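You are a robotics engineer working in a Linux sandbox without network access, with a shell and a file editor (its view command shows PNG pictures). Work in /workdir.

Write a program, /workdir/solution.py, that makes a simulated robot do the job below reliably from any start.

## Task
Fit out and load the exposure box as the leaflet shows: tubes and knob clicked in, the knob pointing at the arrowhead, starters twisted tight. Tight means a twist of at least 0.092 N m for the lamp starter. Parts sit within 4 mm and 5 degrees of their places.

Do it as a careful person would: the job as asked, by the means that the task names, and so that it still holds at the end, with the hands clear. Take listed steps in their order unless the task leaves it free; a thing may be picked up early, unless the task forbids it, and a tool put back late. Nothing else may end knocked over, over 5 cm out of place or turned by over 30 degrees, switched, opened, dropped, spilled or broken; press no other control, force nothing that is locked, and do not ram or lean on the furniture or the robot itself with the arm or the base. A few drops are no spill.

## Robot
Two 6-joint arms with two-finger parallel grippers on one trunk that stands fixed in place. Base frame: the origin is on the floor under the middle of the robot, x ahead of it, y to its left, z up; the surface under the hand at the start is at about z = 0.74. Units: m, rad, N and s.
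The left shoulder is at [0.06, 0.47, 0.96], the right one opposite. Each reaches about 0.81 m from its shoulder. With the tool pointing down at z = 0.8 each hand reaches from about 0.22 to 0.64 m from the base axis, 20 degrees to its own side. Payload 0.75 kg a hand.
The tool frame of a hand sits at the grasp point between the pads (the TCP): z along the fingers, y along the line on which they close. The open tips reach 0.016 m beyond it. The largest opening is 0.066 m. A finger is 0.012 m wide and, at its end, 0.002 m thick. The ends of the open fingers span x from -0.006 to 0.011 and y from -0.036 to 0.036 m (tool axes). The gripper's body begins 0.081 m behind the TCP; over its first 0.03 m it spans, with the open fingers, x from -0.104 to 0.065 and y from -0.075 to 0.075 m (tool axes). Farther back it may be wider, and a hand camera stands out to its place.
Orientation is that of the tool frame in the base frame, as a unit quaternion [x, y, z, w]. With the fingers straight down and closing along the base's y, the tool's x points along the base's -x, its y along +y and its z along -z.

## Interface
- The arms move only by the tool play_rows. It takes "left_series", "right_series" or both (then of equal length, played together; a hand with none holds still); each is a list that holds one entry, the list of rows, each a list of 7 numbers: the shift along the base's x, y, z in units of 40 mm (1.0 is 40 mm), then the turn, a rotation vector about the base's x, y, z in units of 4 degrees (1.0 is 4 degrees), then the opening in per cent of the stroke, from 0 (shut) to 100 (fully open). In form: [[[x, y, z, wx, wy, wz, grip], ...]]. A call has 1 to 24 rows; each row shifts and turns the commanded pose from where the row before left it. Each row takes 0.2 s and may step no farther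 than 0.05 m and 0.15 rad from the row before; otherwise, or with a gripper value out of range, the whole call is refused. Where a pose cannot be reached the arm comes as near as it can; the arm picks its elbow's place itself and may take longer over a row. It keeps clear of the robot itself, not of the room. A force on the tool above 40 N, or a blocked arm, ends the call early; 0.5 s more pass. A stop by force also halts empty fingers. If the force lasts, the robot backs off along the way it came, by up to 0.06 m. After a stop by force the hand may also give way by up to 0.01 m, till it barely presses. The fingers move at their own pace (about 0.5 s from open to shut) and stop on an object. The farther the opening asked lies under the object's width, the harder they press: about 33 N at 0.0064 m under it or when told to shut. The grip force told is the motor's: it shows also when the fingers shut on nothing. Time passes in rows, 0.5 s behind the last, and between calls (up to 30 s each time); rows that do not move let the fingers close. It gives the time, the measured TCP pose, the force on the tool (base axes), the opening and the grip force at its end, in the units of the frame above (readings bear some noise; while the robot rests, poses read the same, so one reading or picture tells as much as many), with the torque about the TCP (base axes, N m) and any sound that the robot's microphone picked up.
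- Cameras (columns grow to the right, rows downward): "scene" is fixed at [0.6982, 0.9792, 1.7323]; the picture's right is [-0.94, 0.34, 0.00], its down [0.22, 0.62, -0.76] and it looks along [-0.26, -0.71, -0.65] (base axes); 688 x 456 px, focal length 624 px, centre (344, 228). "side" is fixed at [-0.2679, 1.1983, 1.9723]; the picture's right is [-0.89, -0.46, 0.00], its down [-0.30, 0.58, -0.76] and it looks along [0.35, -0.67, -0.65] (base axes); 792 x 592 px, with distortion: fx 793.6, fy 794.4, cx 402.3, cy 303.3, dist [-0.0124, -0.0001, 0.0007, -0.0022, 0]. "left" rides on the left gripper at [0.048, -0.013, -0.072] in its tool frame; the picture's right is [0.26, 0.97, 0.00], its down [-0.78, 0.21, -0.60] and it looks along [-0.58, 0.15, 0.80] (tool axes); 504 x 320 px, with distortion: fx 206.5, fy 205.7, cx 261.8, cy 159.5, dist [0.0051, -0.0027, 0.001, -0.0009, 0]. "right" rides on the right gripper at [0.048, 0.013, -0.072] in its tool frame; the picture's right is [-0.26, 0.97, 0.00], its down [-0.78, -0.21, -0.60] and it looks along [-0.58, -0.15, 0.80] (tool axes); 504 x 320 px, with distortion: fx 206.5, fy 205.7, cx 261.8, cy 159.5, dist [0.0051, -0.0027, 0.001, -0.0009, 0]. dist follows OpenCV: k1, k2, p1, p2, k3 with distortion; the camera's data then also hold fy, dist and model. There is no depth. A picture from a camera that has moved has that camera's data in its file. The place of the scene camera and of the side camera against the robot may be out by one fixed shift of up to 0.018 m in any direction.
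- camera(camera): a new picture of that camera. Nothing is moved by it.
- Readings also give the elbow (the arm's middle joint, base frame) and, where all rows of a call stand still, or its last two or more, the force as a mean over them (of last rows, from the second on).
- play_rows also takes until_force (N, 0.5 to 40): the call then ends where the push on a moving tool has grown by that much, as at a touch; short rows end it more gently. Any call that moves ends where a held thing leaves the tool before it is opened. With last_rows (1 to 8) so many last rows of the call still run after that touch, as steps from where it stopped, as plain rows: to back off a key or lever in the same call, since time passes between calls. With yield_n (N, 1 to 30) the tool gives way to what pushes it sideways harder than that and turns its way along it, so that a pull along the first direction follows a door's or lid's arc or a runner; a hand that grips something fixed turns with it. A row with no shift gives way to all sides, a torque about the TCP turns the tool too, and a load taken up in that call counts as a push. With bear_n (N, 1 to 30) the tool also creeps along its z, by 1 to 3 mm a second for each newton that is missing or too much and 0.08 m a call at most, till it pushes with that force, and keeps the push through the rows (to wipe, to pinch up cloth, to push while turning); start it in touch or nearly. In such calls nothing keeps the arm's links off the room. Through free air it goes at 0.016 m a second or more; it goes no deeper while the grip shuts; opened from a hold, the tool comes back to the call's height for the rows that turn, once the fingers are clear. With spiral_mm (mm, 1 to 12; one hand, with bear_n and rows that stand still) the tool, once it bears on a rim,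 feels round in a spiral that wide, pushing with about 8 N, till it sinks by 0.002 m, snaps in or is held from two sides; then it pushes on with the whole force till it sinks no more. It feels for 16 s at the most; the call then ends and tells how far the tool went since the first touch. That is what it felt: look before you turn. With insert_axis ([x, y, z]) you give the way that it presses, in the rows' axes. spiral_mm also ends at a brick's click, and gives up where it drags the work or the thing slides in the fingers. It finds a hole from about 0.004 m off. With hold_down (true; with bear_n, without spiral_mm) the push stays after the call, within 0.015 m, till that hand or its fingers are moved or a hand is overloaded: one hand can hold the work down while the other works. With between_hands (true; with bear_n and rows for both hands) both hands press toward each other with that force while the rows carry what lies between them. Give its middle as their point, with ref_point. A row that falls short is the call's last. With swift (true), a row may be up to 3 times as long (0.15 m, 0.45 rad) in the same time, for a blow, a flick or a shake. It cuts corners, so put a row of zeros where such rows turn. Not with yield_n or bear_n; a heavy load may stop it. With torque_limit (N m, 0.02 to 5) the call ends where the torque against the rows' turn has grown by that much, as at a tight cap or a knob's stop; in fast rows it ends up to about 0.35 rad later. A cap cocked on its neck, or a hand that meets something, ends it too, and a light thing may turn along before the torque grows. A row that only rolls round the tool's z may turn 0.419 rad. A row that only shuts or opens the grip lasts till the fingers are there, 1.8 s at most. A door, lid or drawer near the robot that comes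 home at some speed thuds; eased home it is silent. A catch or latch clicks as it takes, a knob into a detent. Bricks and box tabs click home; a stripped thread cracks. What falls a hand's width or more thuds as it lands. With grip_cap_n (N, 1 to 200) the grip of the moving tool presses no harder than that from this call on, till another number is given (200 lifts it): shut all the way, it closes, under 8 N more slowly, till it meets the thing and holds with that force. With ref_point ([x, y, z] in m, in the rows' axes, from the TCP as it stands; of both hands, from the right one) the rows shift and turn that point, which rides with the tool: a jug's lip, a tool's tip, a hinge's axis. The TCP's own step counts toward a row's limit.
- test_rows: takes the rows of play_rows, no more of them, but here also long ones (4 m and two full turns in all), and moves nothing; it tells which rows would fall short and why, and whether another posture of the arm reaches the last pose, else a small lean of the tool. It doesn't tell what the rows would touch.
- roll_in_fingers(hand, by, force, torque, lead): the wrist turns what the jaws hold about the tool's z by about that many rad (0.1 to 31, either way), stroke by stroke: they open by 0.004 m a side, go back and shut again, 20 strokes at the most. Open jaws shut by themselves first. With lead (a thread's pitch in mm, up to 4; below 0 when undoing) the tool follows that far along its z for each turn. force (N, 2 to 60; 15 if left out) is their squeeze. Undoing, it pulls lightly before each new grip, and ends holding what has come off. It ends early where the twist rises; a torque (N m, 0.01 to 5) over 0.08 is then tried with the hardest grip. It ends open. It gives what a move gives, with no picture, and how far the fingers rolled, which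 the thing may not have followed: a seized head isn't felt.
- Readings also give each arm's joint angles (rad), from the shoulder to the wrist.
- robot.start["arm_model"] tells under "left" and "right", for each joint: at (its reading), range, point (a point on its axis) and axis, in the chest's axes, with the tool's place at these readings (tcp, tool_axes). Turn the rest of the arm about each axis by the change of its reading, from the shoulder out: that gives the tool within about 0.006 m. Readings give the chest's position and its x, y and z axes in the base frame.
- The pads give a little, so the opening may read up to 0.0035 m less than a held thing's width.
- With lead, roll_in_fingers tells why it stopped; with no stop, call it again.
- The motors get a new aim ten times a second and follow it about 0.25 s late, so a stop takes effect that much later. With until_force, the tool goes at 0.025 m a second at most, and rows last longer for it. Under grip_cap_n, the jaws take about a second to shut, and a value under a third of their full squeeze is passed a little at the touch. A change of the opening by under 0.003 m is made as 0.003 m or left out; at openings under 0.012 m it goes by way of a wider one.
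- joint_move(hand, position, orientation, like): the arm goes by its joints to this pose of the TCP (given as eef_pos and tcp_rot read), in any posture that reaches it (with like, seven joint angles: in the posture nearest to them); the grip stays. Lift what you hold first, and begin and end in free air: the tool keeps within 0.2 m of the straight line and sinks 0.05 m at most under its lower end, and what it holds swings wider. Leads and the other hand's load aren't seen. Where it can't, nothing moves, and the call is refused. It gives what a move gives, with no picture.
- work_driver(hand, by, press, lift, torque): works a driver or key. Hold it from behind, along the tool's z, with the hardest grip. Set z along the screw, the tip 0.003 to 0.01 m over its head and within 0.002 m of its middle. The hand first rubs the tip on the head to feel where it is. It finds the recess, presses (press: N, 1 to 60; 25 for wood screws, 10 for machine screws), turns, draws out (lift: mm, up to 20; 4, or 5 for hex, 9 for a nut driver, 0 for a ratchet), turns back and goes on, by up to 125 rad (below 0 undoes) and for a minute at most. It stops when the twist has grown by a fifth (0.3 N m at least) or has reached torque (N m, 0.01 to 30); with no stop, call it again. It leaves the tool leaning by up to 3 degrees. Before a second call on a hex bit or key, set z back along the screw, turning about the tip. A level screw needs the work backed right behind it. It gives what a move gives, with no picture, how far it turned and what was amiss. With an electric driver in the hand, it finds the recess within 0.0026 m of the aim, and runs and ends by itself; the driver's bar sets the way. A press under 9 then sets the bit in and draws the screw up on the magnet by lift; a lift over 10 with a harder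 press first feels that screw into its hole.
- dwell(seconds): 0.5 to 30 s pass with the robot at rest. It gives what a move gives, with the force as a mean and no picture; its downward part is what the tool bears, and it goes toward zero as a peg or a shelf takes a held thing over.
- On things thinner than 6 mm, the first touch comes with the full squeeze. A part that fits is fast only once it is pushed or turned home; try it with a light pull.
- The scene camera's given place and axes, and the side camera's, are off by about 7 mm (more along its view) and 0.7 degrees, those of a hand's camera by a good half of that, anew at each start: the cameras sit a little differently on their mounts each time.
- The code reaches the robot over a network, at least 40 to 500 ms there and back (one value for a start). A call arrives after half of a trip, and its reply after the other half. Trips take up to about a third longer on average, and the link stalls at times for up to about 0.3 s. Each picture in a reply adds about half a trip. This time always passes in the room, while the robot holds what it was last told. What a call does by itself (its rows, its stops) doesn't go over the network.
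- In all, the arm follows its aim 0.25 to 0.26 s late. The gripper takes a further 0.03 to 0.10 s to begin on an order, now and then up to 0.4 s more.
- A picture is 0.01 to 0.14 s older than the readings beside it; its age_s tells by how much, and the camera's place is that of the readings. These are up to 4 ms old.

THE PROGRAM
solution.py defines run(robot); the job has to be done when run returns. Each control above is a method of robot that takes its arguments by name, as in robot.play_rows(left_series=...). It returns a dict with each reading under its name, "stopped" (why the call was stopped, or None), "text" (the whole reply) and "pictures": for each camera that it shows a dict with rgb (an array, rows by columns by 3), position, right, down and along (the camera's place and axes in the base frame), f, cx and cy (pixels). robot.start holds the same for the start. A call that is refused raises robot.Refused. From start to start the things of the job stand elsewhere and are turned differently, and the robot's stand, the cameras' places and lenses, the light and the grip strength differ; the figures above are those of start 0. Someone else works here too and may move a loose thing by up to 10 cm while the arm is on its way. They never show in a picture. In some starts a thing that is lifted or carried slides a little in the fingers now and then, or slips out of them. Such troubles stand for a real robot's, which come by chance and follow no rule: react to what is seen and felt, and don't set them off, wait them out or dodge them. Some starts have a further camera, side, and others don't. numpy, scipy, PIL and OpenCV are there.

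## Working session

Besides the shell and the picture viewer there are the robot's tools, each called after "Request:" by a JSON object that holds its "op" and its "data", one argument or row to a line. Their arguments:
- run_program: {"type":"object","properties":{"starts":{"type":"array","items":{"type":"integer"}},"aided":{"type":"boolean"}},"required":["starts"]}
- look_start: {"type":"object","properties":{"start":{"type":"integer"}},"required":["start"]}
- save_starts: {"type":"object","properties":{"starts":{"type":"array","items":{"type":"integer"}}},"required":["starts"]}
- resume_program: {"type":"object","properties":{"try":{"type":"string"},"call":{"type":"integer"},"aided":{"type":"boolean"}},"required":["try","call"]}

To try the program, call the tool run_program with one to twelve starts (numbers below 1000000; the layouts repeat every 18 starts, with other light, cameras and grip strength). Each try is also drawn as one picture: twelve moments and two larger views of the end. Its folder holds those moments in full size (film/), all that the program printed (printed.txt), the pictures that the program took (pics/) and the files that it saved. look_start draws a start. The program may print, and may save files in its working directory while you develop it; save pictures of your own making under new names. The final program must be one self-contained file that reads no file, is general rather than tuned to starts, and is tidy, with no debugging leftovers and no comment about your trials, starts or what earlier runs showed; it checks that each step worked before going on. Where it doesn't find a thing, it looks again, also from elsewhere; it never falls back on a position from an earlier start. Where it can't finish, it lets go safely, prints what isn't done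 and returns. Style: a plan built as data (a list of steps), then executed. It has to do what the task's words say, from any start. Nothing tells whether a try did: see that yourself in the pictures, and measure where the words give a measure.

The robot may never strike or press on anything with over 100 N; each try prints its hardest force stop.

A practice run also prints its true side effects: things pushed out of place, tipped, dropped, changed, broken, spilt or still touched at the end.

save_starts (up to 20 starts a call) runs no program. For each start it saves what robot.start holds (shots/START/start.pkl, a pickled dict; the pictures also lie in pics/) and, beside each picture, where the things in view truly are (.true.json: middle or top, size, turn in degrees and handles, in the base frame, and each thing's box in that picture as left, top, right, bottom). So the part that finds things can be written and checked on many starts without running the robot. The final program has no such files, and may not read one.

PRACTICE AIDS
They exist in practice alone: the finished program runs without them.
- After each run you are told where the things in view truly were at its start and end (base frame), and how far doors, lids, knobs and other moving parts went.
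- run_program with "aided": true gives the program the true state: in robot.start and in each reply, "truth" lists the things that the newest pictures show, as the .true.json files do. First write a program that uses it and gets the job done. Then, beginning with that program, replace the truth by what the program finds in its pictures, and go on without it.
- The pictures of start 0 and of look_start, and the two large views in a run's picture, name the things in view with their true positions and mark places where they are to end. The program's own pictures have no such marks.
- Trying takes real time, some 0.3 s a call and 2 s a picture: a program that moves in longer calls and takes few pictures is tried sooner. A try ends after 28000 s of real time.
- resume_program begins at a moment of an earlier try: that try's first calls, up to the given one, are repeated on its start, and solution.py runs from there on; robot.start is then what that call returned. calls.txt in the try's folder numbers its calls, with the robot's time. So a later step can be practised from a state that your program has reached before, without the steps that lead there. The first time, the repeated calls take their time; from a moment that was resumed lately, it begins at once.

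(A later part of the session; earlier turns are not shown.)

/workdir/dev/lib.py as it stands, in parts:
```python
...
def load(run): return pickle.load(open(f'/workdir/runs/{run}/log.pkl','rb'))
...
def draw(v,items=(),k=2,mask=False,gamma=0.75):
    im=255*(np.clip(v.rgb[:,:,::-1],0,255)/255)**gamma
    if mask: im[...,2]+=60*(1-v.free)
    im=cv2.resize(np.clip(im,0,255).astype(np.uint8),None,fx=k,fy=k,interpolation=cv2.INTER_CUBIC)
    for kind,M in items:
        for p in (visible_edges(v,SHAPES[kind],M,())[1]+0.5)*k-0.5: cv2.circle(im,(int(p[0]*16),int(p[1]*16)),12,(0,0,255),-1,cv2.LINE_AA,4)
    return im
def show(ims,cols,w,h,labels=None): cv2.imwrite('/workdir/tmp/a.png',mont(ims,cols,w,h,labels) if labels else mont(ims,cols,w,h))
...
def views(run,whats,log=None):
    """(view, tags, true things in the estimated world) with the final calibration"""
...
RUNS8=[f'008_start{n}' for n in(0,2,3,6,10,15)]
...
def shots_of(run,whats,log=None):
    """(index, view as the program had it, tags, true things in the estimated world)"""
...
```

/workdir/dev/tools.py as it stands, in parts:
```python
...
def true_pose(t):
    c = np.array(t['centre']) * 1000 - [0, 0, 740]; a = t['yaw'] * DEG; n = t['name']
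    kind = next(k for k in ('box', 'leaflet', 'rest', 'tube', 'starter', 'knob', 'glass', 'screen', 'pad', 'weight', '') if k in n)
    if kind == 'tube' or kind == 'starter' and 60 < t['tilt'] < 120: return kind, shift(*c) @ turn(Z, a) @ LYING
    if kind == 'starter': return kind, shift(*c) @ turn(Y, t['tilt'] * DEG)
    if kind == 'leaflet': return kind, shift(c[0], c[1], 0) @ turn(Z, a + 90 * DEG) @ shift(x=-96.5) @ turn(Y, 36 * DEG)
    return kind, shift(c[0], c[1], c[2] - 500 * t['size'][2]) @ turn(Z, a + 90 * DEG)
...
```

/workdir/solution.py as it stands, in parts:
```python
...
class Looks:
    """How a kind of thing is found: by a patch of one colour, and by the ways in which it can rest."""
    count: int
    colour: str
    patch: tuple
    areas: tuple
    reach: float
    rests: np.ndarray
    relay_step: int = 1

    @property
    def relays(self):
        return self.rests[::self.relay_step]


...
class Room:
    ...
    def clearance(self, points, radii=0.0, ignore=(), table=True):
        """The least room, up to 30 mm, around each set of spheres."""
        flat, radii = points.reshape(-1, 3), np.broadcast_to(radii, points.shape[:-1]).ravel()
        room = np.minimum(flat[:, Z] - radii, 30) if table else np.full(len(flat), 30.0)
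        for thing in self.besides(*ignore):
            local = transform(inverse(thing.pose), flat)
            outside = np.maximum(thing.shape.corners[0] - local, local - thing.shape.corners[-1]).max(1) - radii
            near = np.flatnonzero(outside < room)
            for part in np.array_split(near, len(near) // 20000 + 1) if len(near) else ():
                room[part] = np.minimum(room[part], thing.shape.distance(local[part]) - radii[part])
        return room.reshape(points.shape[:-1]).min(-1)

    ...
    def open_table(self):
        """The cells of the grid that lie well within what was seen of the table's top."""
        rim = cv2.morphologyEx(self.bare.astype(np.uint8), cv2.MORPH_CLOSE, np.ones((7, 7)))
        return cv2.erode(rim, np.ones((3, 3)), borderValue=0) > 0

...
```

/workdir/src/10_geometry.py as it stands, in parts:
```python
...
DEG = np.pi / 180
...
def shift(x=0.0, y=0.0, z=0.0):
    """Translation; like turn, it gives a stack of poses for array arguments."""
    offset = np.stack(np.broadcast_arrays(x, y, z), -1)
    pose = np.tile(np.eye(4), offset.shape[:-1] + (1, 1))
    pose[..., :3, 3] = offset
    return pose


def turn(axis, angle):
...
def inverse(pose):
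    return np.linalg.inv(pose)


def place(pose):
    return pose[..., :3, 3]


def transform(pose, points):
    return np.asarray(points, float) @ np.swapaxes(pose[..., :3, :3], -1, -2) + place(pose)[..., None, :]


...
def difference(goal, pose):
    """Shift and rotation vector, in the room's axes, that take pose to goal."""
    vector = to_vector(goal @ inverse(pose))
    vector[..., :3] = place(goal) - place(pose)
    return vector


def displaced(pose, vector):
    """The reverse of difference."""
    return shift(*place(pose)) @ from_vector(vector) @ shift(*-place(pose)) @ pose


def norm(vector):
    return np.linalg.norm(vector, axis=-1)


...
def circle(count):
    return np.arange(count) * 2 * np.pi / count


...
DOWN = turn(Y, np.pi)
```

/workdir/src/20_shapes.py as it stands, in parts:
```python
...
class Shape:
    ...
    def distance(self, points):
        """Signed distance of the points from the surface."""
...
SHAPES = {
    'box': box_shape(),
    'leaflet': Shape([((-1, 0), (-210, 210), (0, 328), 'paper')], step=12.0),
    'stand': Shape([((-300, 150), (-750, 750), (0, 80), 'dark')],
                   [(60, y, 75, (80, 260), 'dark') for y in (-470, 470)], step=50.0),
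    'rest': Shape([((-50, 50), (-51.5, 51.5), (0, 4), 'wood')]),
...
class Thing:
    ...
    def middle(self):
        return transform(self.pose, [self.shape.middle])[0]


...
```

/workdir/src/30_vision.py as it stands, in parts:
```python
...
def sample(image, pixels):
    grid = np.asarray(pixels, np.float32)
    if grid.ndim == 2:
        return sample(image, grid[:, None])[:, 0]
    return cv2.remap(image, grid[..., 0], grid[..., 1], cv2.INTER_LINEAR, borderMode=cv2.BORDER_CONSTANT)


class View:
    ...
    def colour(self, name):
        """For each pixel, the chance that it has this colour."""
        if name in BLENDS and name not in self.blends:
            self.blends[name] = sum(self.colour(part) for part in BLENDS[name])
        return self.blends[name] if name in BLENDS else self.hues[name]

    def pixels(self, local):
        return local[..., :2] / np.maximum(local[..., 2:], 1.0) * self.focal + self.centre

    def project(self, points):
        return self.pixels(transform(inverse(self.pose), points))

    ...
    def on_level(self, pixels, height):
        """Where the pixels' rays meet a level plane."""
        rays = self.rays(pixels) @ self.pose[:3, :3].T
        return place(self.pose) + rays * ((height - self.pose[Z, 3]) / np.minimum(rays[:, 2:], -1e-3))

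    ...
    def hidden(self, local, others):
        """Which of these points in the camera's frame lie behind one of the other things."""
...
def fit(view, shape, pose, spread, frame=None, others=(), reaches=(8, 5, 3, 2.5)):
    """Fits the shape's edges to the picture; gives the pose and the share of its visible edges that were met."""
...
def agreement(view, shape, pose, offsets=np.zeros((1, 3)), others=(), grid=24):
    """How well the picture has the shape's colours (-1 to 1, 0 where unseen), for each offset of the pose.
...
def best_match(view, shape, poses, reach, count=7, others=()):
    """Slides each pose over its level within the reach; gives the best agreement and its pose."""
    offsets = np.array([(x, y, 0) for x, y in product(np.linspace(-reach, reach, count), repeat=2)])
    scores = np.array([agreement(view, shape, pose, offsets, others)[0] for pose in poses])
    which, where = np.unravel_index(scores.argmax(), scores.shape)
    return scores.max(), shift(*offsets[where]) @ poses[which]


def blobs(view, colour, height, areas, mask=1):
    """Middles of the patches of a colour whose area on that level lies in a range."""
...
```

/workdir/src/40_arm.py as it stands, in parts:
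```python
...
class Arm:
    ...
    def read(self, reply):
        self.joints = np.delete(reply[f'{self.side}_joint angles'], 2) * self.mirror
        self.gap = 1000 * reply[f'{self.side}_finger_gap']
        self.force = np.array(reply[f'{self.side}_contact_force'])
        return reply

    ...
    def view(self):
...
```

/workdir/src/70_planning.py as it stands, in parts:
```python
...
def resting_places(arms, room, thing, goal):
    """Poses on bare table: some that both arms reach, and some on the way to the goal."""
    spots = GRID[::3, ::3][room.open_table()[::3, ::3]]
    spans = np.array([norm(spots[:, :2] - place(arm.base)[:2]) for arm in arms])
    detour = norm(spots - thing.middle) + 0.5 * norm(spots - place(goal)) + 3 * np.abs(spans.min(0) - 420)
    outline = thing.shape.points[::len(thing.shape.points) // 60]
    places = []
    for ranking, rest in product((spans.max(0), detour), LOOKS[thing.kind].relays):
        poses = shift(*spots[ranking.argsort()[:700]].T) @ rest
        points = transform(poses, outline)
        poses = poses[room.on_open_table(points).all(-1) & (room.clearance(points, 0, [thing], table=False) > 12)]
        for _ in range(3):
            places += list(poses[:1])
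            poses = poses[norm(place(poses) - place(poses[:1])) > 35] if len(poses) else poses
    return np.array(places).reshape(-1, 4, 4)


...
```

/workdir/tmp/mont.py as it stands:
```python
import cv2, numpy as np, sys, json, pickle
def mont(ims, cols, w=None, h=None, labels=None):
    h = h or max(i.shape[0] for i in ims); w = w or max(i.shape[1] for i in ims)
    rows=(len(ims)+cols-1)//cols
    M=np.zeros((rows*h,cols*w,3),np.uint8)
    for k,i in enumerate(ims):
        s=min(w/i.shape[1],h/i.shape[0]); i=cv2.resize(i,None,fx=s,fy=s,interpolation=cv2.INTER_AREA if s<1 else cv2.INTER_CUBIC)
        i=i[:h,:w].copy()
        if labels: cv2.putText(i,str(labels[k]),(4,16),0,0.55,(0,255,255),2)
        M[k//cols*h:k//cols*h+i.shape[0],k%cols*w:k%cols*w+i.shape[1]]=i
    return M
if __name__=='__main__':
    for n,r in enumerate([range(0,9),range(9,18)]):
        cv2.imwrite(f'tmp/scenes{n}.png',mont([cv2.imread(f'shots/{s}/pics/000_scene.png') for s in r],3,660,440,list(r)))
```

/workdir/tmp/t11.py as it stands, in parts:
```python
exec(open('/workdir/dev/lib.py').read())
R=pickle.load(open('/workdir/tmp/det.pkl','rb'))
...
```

View /workdir/tmp/a.png

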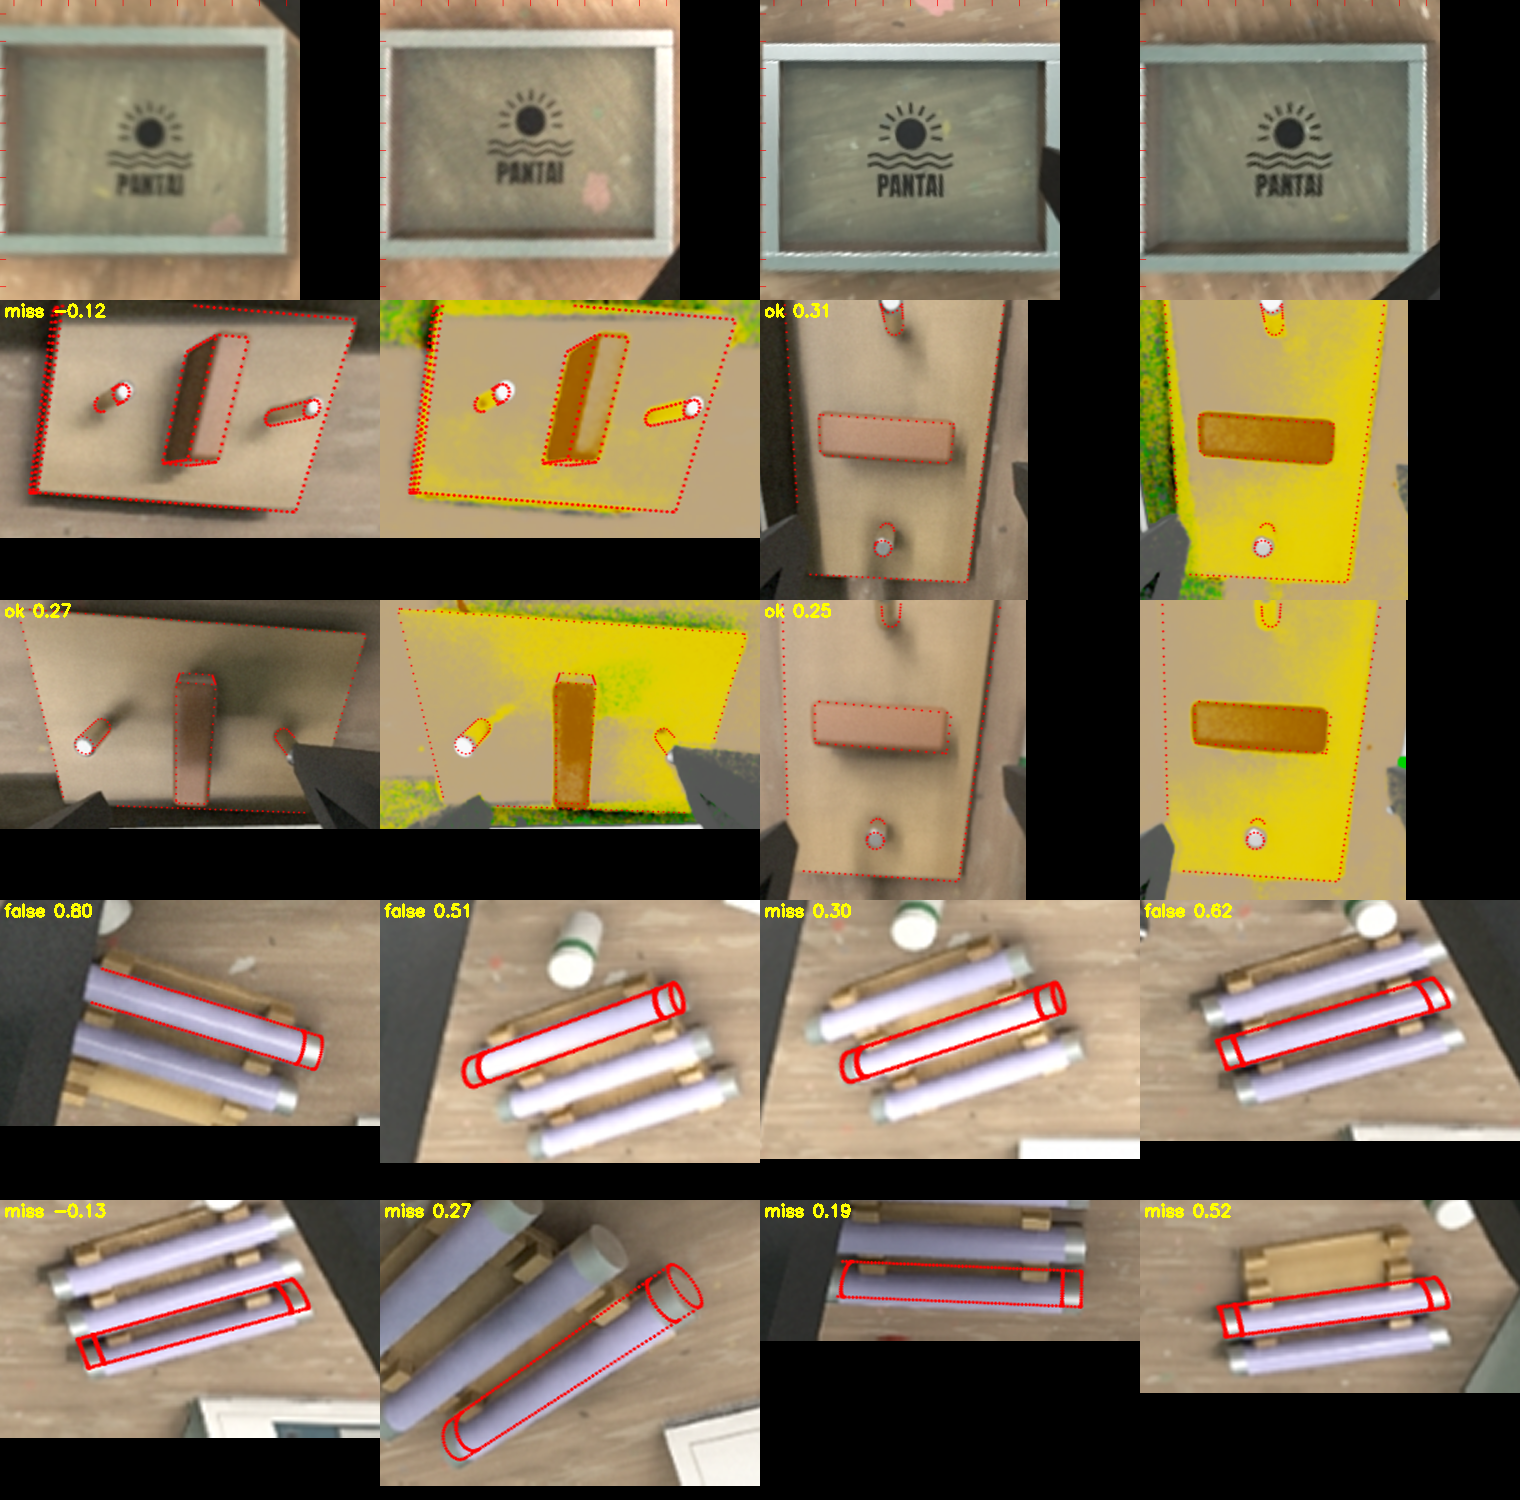

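```bash
cd /workdir; cat > src/50_room.py <<'E'
# ---------------------------------------------------------------------------------------------------------------
# What is known of the room
# ---------------------------------------------------------------------------------------------------------------


@dataclass
class Looks:
    """How a kind of thing is found: by a patch of one colour, and by the ways in which it can rest."""
    count: int
    colour: str
    patch: tuple
    areas: tuple
    reach: float
    enough: float
    rests: np.ndarray


def headings(rest, count, span=2 * np.pi):
    return turn(Z, np.arange(count) * span / count) @ rest


LYING = turn(Y, np.pi / 2)
LOOKS = {
    'box': Looks(1, 'teal', (0, 0, 45), (8000, 90000), 70, 0.3, headings(shift(), 24)),
    'leaflet': Looks(1, 'paper', (0, 0, 150), (25000, 900000), 150, 0.2, headings(turn(Y, 36 * DEG), 24)),
    'tube': Looks(3, 'lilac', (0, 0, 0), (500, 3200), 15, 0.42, headings(shift(z=9) @ LYING, 24, np.pi)),
    'starter': Looks(3, 'green', (0, 0, 9), (25, 500), 8, 0.38,
                     np.vstack([headings(shift(z=10.5) @ LYING, 16), [shift(z=18), shift(z=18) @ DOWN]])),
    'knob': Looks(1, 'black', (0, 0, 12), (350, 1600), 6, 0.46, headings(shift(), 18)),
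    'glass': Looks(1, 'dark', (0, 0, 3), (150, 3500), 28, 0.25, headings(shift(), 24, np.pi)),
    'screen': Looks(1, 'pink', (0, 0, 3), (2500, 16000), 30, 0.3, headings(shift(), 18, np.pi)),
    'pad': Looks(1, 'brown', (0, 0, 45), (250, 2600), 15, 0.18, headings(shift(), 18, np.pi)),
    'weight': Looks(2, 'red', (0, 0, 15), (700, 3200), 9, 0.42, headings(shift(), 1)),
}
PARTS = [kind for kind in LOOKS if kind not in ('box', 'leaflet')]
GRID = np.stack(np.meshgrid(np.arange(150, 800, 5.0), np.arange(-700, 700, 5.0), 0.0, indexing='ij'), -1)[:, :, 0]


def refine(view, kind, pose, others):
    """Fits a thing that rests at about this pose; gives the pose, a score up to 1 and the share in sight."""
    shape = SHAPES[kind]
    if kind == 'glass':
        pose = fit(view, shape, pose, (8, 8, 0.7, 0.01, 0.01, 0.15), others=others)[0]
        pose = max(pose @ turn(Z, circle(2)), key=lambda way: -sun_brightness(view, way))
    pose, share = fit(view, shape, pose, (8, 8, 3.0 if kind == 'tube' else 0.7, 0.01, 0.01, 0.15), others=others,
                      reaches=(6, 4, 3, 2.5))
    score, seen = agreement(view, shape, pose, others=others)
    return pose, 0.6 * score[0] / max(seen, 0.5) + 0.4 * share, seen


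def sun_brightness(view, pose):
    """The brightness where the glass has the sun's disc at this pose."""
    disc = np.array([(12 + x, y, 3) for x, y in product(np.linspace(-6, 6, 7), repeat=2)])
    return sample(view.smooth, view.project(transform(pose, disc))).mean()


def search(view, kind, seed, others=(), level=0.0):
    """Like refine, for a thing of which only the place of its patch is known."""
    looks, shape = LOOKS[kind], SHAPES[kind]
    patches = transform(looks.rests, [looks.patch])[:, 0]
    pixel = view.project([seed])
    spots = np.array([view.on_level(pixel, level + height)[0] for height in patches[:, Z]])
    matches = [best_match(view, shape, [pose], looks.reach, 9, others)
               for pose in shift(*(spots - patches).T) @ looks.rests]
    found = [(np.eye(4), -1.0, 0.0)]
    for score, pose in sorted(matches, key=lambda match: -match[0])[:4]:
        if score > 0.05:
            for angle, reach in (5 * DEG, looks.reach / 4), (1.5 * DEG, looks.reach / 12):
                poses = [displaced(pose, [0, 0, 0, 0, 0, angle * k]) for k in (0, -1, 1)]
                pose = best_match(view, shape, poses, reach, 7, others)[1]
            found.append(refine(view, kind, pose, others))
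    return max(found, key=lambda result: result[1])


def patches_of(view, kind, level=0.0):
    looks = LOOKS[kind]
    seeds = blobs(view, looks.colour, level + transform(looks.rests[0], [looks.patch])[0, Z], looks.areas)
    return [seed for seed in seeds if (GRID[0, 0] < seed)[:2].all() and (seed < GRID[-1, -1] + (150, 0, 0))[:2].all()]


class Room:
    def __init__(self):
        self.things = [Thing('stand', np.eye(4), True)]
        self.bare = np.zeros(GRID.shape[:2], bool)

    def all(self, kind):
        return [thing for thing in self.things if thing.kind == kind]

    def loose(self, kind=None):
        return [thing for thing in self.things if not thing.fitted and kind in (None, thing.kind)]

    def missing(self):
        return [kind for kind in PARTS if len(self.all(kind)) < LOOKS[kind].count]

    @property
    def box(self):
        return self.all('box')[0]

    def besides(self, *things):
        return [thing for thing in self.things if thing not in things]

    def clearance(self, points, radii=0.0, ignore=(), table=True):
        """The least room, up to 30 mm, around each set of spheres."""
        flat, radii = points.reshape(-1, 3), np.broadcast_to(radii, points.shape[:-1]).ravel()
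        room = np.minimum(flat[:, Z] - radii, 30) if table else np.full(len(flat), 30.0)
        for thing in self.besides(*ignore):
            corners = transform(thing.pose, thing.shape.corners)
            near = np.flatnonzero(flat[:, Z] - radii - corners[:, Z].max() < room)
            outside = np.maximum(corners.min(0) - flat[near], flat[near] - corners.max(0)).max(1) - radii[near]
            near = near[outside < room[near]]
            for part in np.array_split(near, len(near) // 20000 + 1) if len(near) else ():
                local = transform(inverse(thing.pose), flat[part])
                room[part] = np.minimum(room[part], thing.shape.distance(local) - radii[part])
        return room.reshape(points.shape[:-1]).min(-1)

    def note_table(self, view):
        local = transform(inverse(view.pose), GRID)
        wood = cv2.medianBlur(view.colour('table') * view.free, 5)
        self.bare |= (sample(wood, view.pixels(local)) > 0.5) & (local[..., Z] > 50) & (norm(local) < 600)

    def open_table(self):
        """The cells of the grid that lie well within what was seen of the table's top."""
        rim = cv2.morphologyEx(self.bare.astype(np.uint8), cv2.MORPH_CLOSE, np.ones((7, 7)))
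        return cv2.erode(rim, np.ones((3, 3)), borderValue=0) > 0

    def on_open_table(self, points):
        cells = np.clip(np.rint((points - GRID[0, 0])[..., :2] / 5).astype(int), 0, np.array(self.bare.shape) - 1)
        return self.open_table()[cells[..., X], cells[..., Y]]

    def recheck(self, view, thing, least_seen=0.6):
        """Corrects the pose of a loose thing that is in sight, or forgets it if it has gone."""
        others = self.besides(thing)
        if norm(thing.middle - place(view.pose)) > 520:
            return
        if agreement(view, thing.shape, thing.pose, others=others)[1] < least_seen:
            return
        results = [refine(view, thing.kind, pose, others)
                   for pose in (thing.pose, best_match(view, thing.shape, [thing.pose], 10, 11, others)[1])]
        pose, score, _ = max(results, key=lambda result: result[1])
        if score > LOOKS[thing.kind].enough:
            thing.pose = pose
        else:
            self.things.remove(thing)

    def discover(self, view, kind):
        """Adds the things of a kind that lie on the table and are not yet known."""
        for seed in patches_of(view, kind):
            fixed = [thing for thing in self.things if thing.fitted]
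            if view.hidden(transform(inverse(view.pose), [seed]), fixed)[0] or self.clearance(seed[None], table=False) < 2:
                continue
            pose, score, seen = search(view, kind, seed, fixed)
            thing = Thing(kind, pose)
            if score > LOOKS[kind].enough and seen > 0.6 and self.clearance(thing.middle[None], table=False) > 3:
                self.things.append(thing)

    def update(self, view, kinds=PARTS, wanted=None):
        self.note_table(view)
        for thing in self.loose():
            self.recheck(view, thing, 0.25 if thing is wanted else 0.75)
        for kind in kinds:
            self.discover(view, kind)
E
sed -i 's/product((spans.max(0), detour), LOOKS\[thing.kind\].relays)/product((spans.max(0), detour), LOOKS[thing.kind].rests[::GRIPS[thing.kind].rest_step])/' src/70_planning.py
cat > tmp/t12.py <<'E'
exec(open('/workdir/dev/lib.py').read())
from multiprocessing import Pool
def job(run):
    log=load(run); out=[run]
    T=dict(true_pose(t) for e in log for t in e[2].get('truth',[]))
    for i,v,t,_ in shots_of(run,('first',),log):
        o=[]
        for kind in('box','leaflet'):
            c=[search(v,kind,s) for s in patches_of(v,kind)]
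            if c:
                P,s,seen=max(c,key=lambda r:r[1]); d=difference(P,T[kind]); o.append(f'{kind} {s:.2f} {seen:.2f} {d[:2].round()} {d[5]/DEG:.0f}')
        out.append('  '+' | '.join(o))
    room=Room(); t0=time.time(); n=0
    for v,t,TT in views(run,('survey',),log):
        if not room.all('box'): room.things+=[Thing(k,views.W@T[k],True) for k in('box','leaflet')]
        room.update(v); n+=1
    tr=[Thing(k,views.W@M) for k,M in map(true_pose,log[0][2]['truth']) if k in PARTS]
    e=[]
    for x in room.loose():
        c=[y for y in tr if y.kind==x.kind]; y=min(c,key=lambda y:norm(y.middle-x.middle)) if c else x
        e.append(f'{x.kind[:2]}{norm(y.middle-x.middle):.0f}'+(f'/{abs(difference(x.pose,y.pose)[5])/DEG:.0f}' if x.kind in('glass','knob') else ''))
    out.append(f'  {n} views {time.time()-t0:.0f}s missing {room.missing()} '+' '.join(e))
    return '\n'.join(out),room
R=Pool(2).map(job,RUNS8)
ims=[]
for o,room in R:
    print(o); im=cv2.resize(np.uint8(room.bare*80+room.open_table()*100)[::-1,::-1],None,fx=2,fy=2,interpolation=0); im=cv2.cvtColor(im,cv2.COLOR_GRAY2BGR)
    for t in room.things[1:]:
        for p in transform(t.pose,t.shape.points[::3]): cv2.circle(im,(int((700-p[1])*.4),int((800-p[0])*.4)),0,(0,0,255))
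    ims.append(im)
show(ims,2,560,260)
E
sed -i 's/W=cal\[.right.\]\[3\]@inverse(tb)$/W=views.W=cal["right"][3]@inverse(tb)/' dev/lib.py
timeout 570 python tmp/t12.py
```

```text
008_start0
  box 0.65 0.88 [-4. 21.] -3
  box 0.65 0.76 [ 6. 15.] -3
  box 0.53 0.93 [-0. 28.] -1 | leaflet 0.35 0.85 [224.  25.] 177
  
  12 views 8s missing ['starter', 'knob', 'pad'] st2 st1 we1 tu3 tu1 tu3 we2 sc1 gl4/0 gl10/0
008_start2
  box 0.65 0.68 [  7. -15.] 2
  box 0.58 0.91 [-11. -13.] 5
  box 0.59 0.87 [  4. -23.] 3
  box 0.41 0.15 [ -4. -22.] 4
  12 views 8s missing [] tu6 st0 st9 pa1 we4 we4 tu6 tu6 st6 kn8/0 tu16 tu15 tu18 sc1 gl6/0 gl6/0
008_start3
  box 0.63 1.00 [ 1. -8.] 2
  box 0.62 0.94 [-4. -5.] 3
  box 0.58 0.82 [  2. -14.] 2 | leaflet 0.42 0.48 [172.  95.] 153
  
  12 views 11s missing [] tu11 tu4 st2 st1 st1 pa1 we2 we8 tu5 kn5/1 sc2 gl3/0 gl3/0 gl3/0 gl2/0 gl18/180
008_start6
  box 0.60 0.76 [10. -2.] -1
  box 0.51 0.85 [ -1. -15.] -0
  box 0.77 0.73 [9. 0.] -1
  box 0.78 0.73 [10.  1.] -1
  12 views 10s missing [] tu2 tu1 st2 st1 st5 pa1 tu4 kn2/0 we2 we1 gl4/0 gl4/1 gl9/0 sc1
008_start10
  box 0.52 0.99 [-15. -16.] -1
  box 0.65 0.90 [-16.  -5.] -0
  box 0.63 0.76 [-6. -5.] -2 | leaflet 0.31 0.93 [133. -26.] 179
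  
  12 views 7s missing [] tu3 tu4 st1 kn2/0 pa2 we1 tu2 st1 st3 sc2 we4 gl10/1 gl15/0
008_start15
  box 0.70 1.00 [-1. -1.] 1
  box 0.57 0.87 [-3. -1.] 2
  box 0.68 0.56 [ 1. -4.] 1 | leaflet 0.42 0.62 [ 68. 136.] -137
  box 0.68 0.56 [ 1. -4.] 1 | leaflet 0.35 0.46 [192. -96.] -135
  12 views 9s missing [] tu3 tu2 tu7 st6 st5 pa1 we2 we3 st4 kn2/3 sc2 gl5/0 gl7/0 gl5/0 gl5/0
```

View /workdir/tmp/a.png

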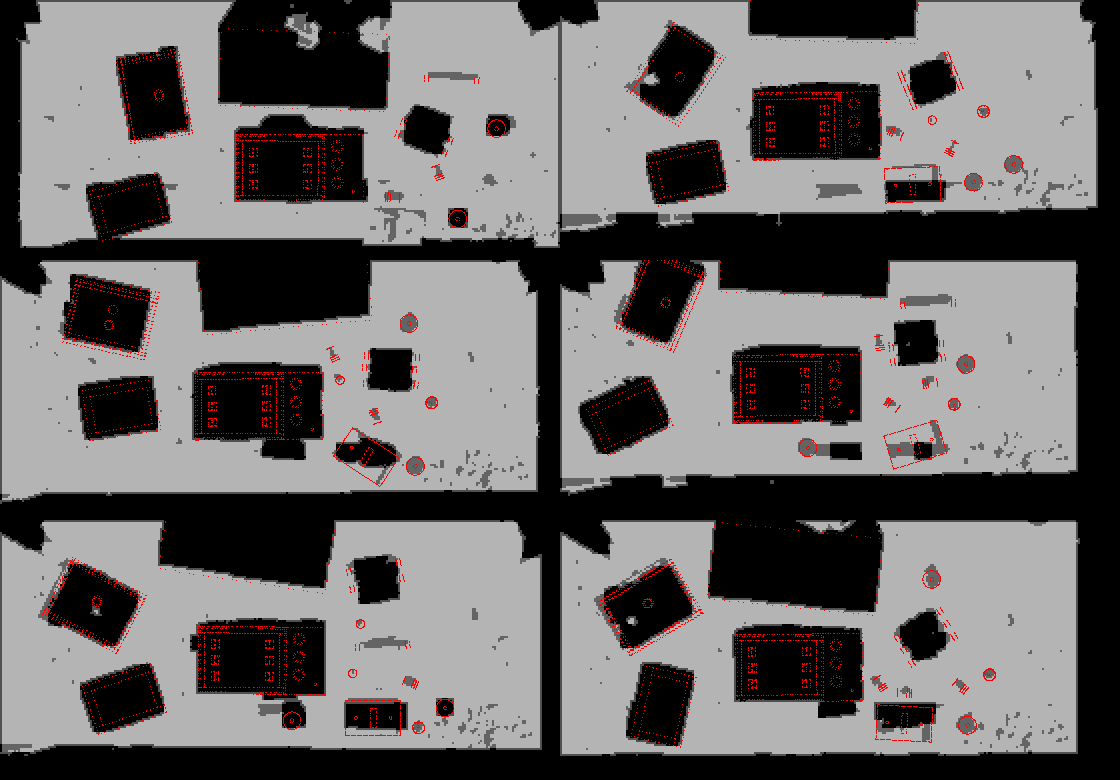

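```bash
cd /workdir; cat > tmp/t13.py <<'E'
exec(open('/workdir/dev/lib.py').read())
COL=dict(teal=(160,110,0),table=(110,140,170),white=(255,255,255),grey=(170,170,170),dark=(60,60,60),wood=(0,200,230),brown=(0,70,140),red=(0,0,255),pink=(200,0,255),lilac=(255,170,200),green=(0,200,0))
def seg(v): return np.clip(sum(v.colour(n)[...,None]*np.array(c) for n,c in COL.items()),0,255).astype(np.uint8)
ims=[]
for run,idx in((RUNS8[0],(0,5)),(RUNS8[2],(0,)),(RUNS8[3],(0,))):
    V=list(views(run,('survey',)))
    for i in idx: ims+=[draw(V[i][0],[],1,True),seg(V[i][0])]
show(ims,4,440,280)
E
python tmp/t13.py
```

```text
(no output)
```

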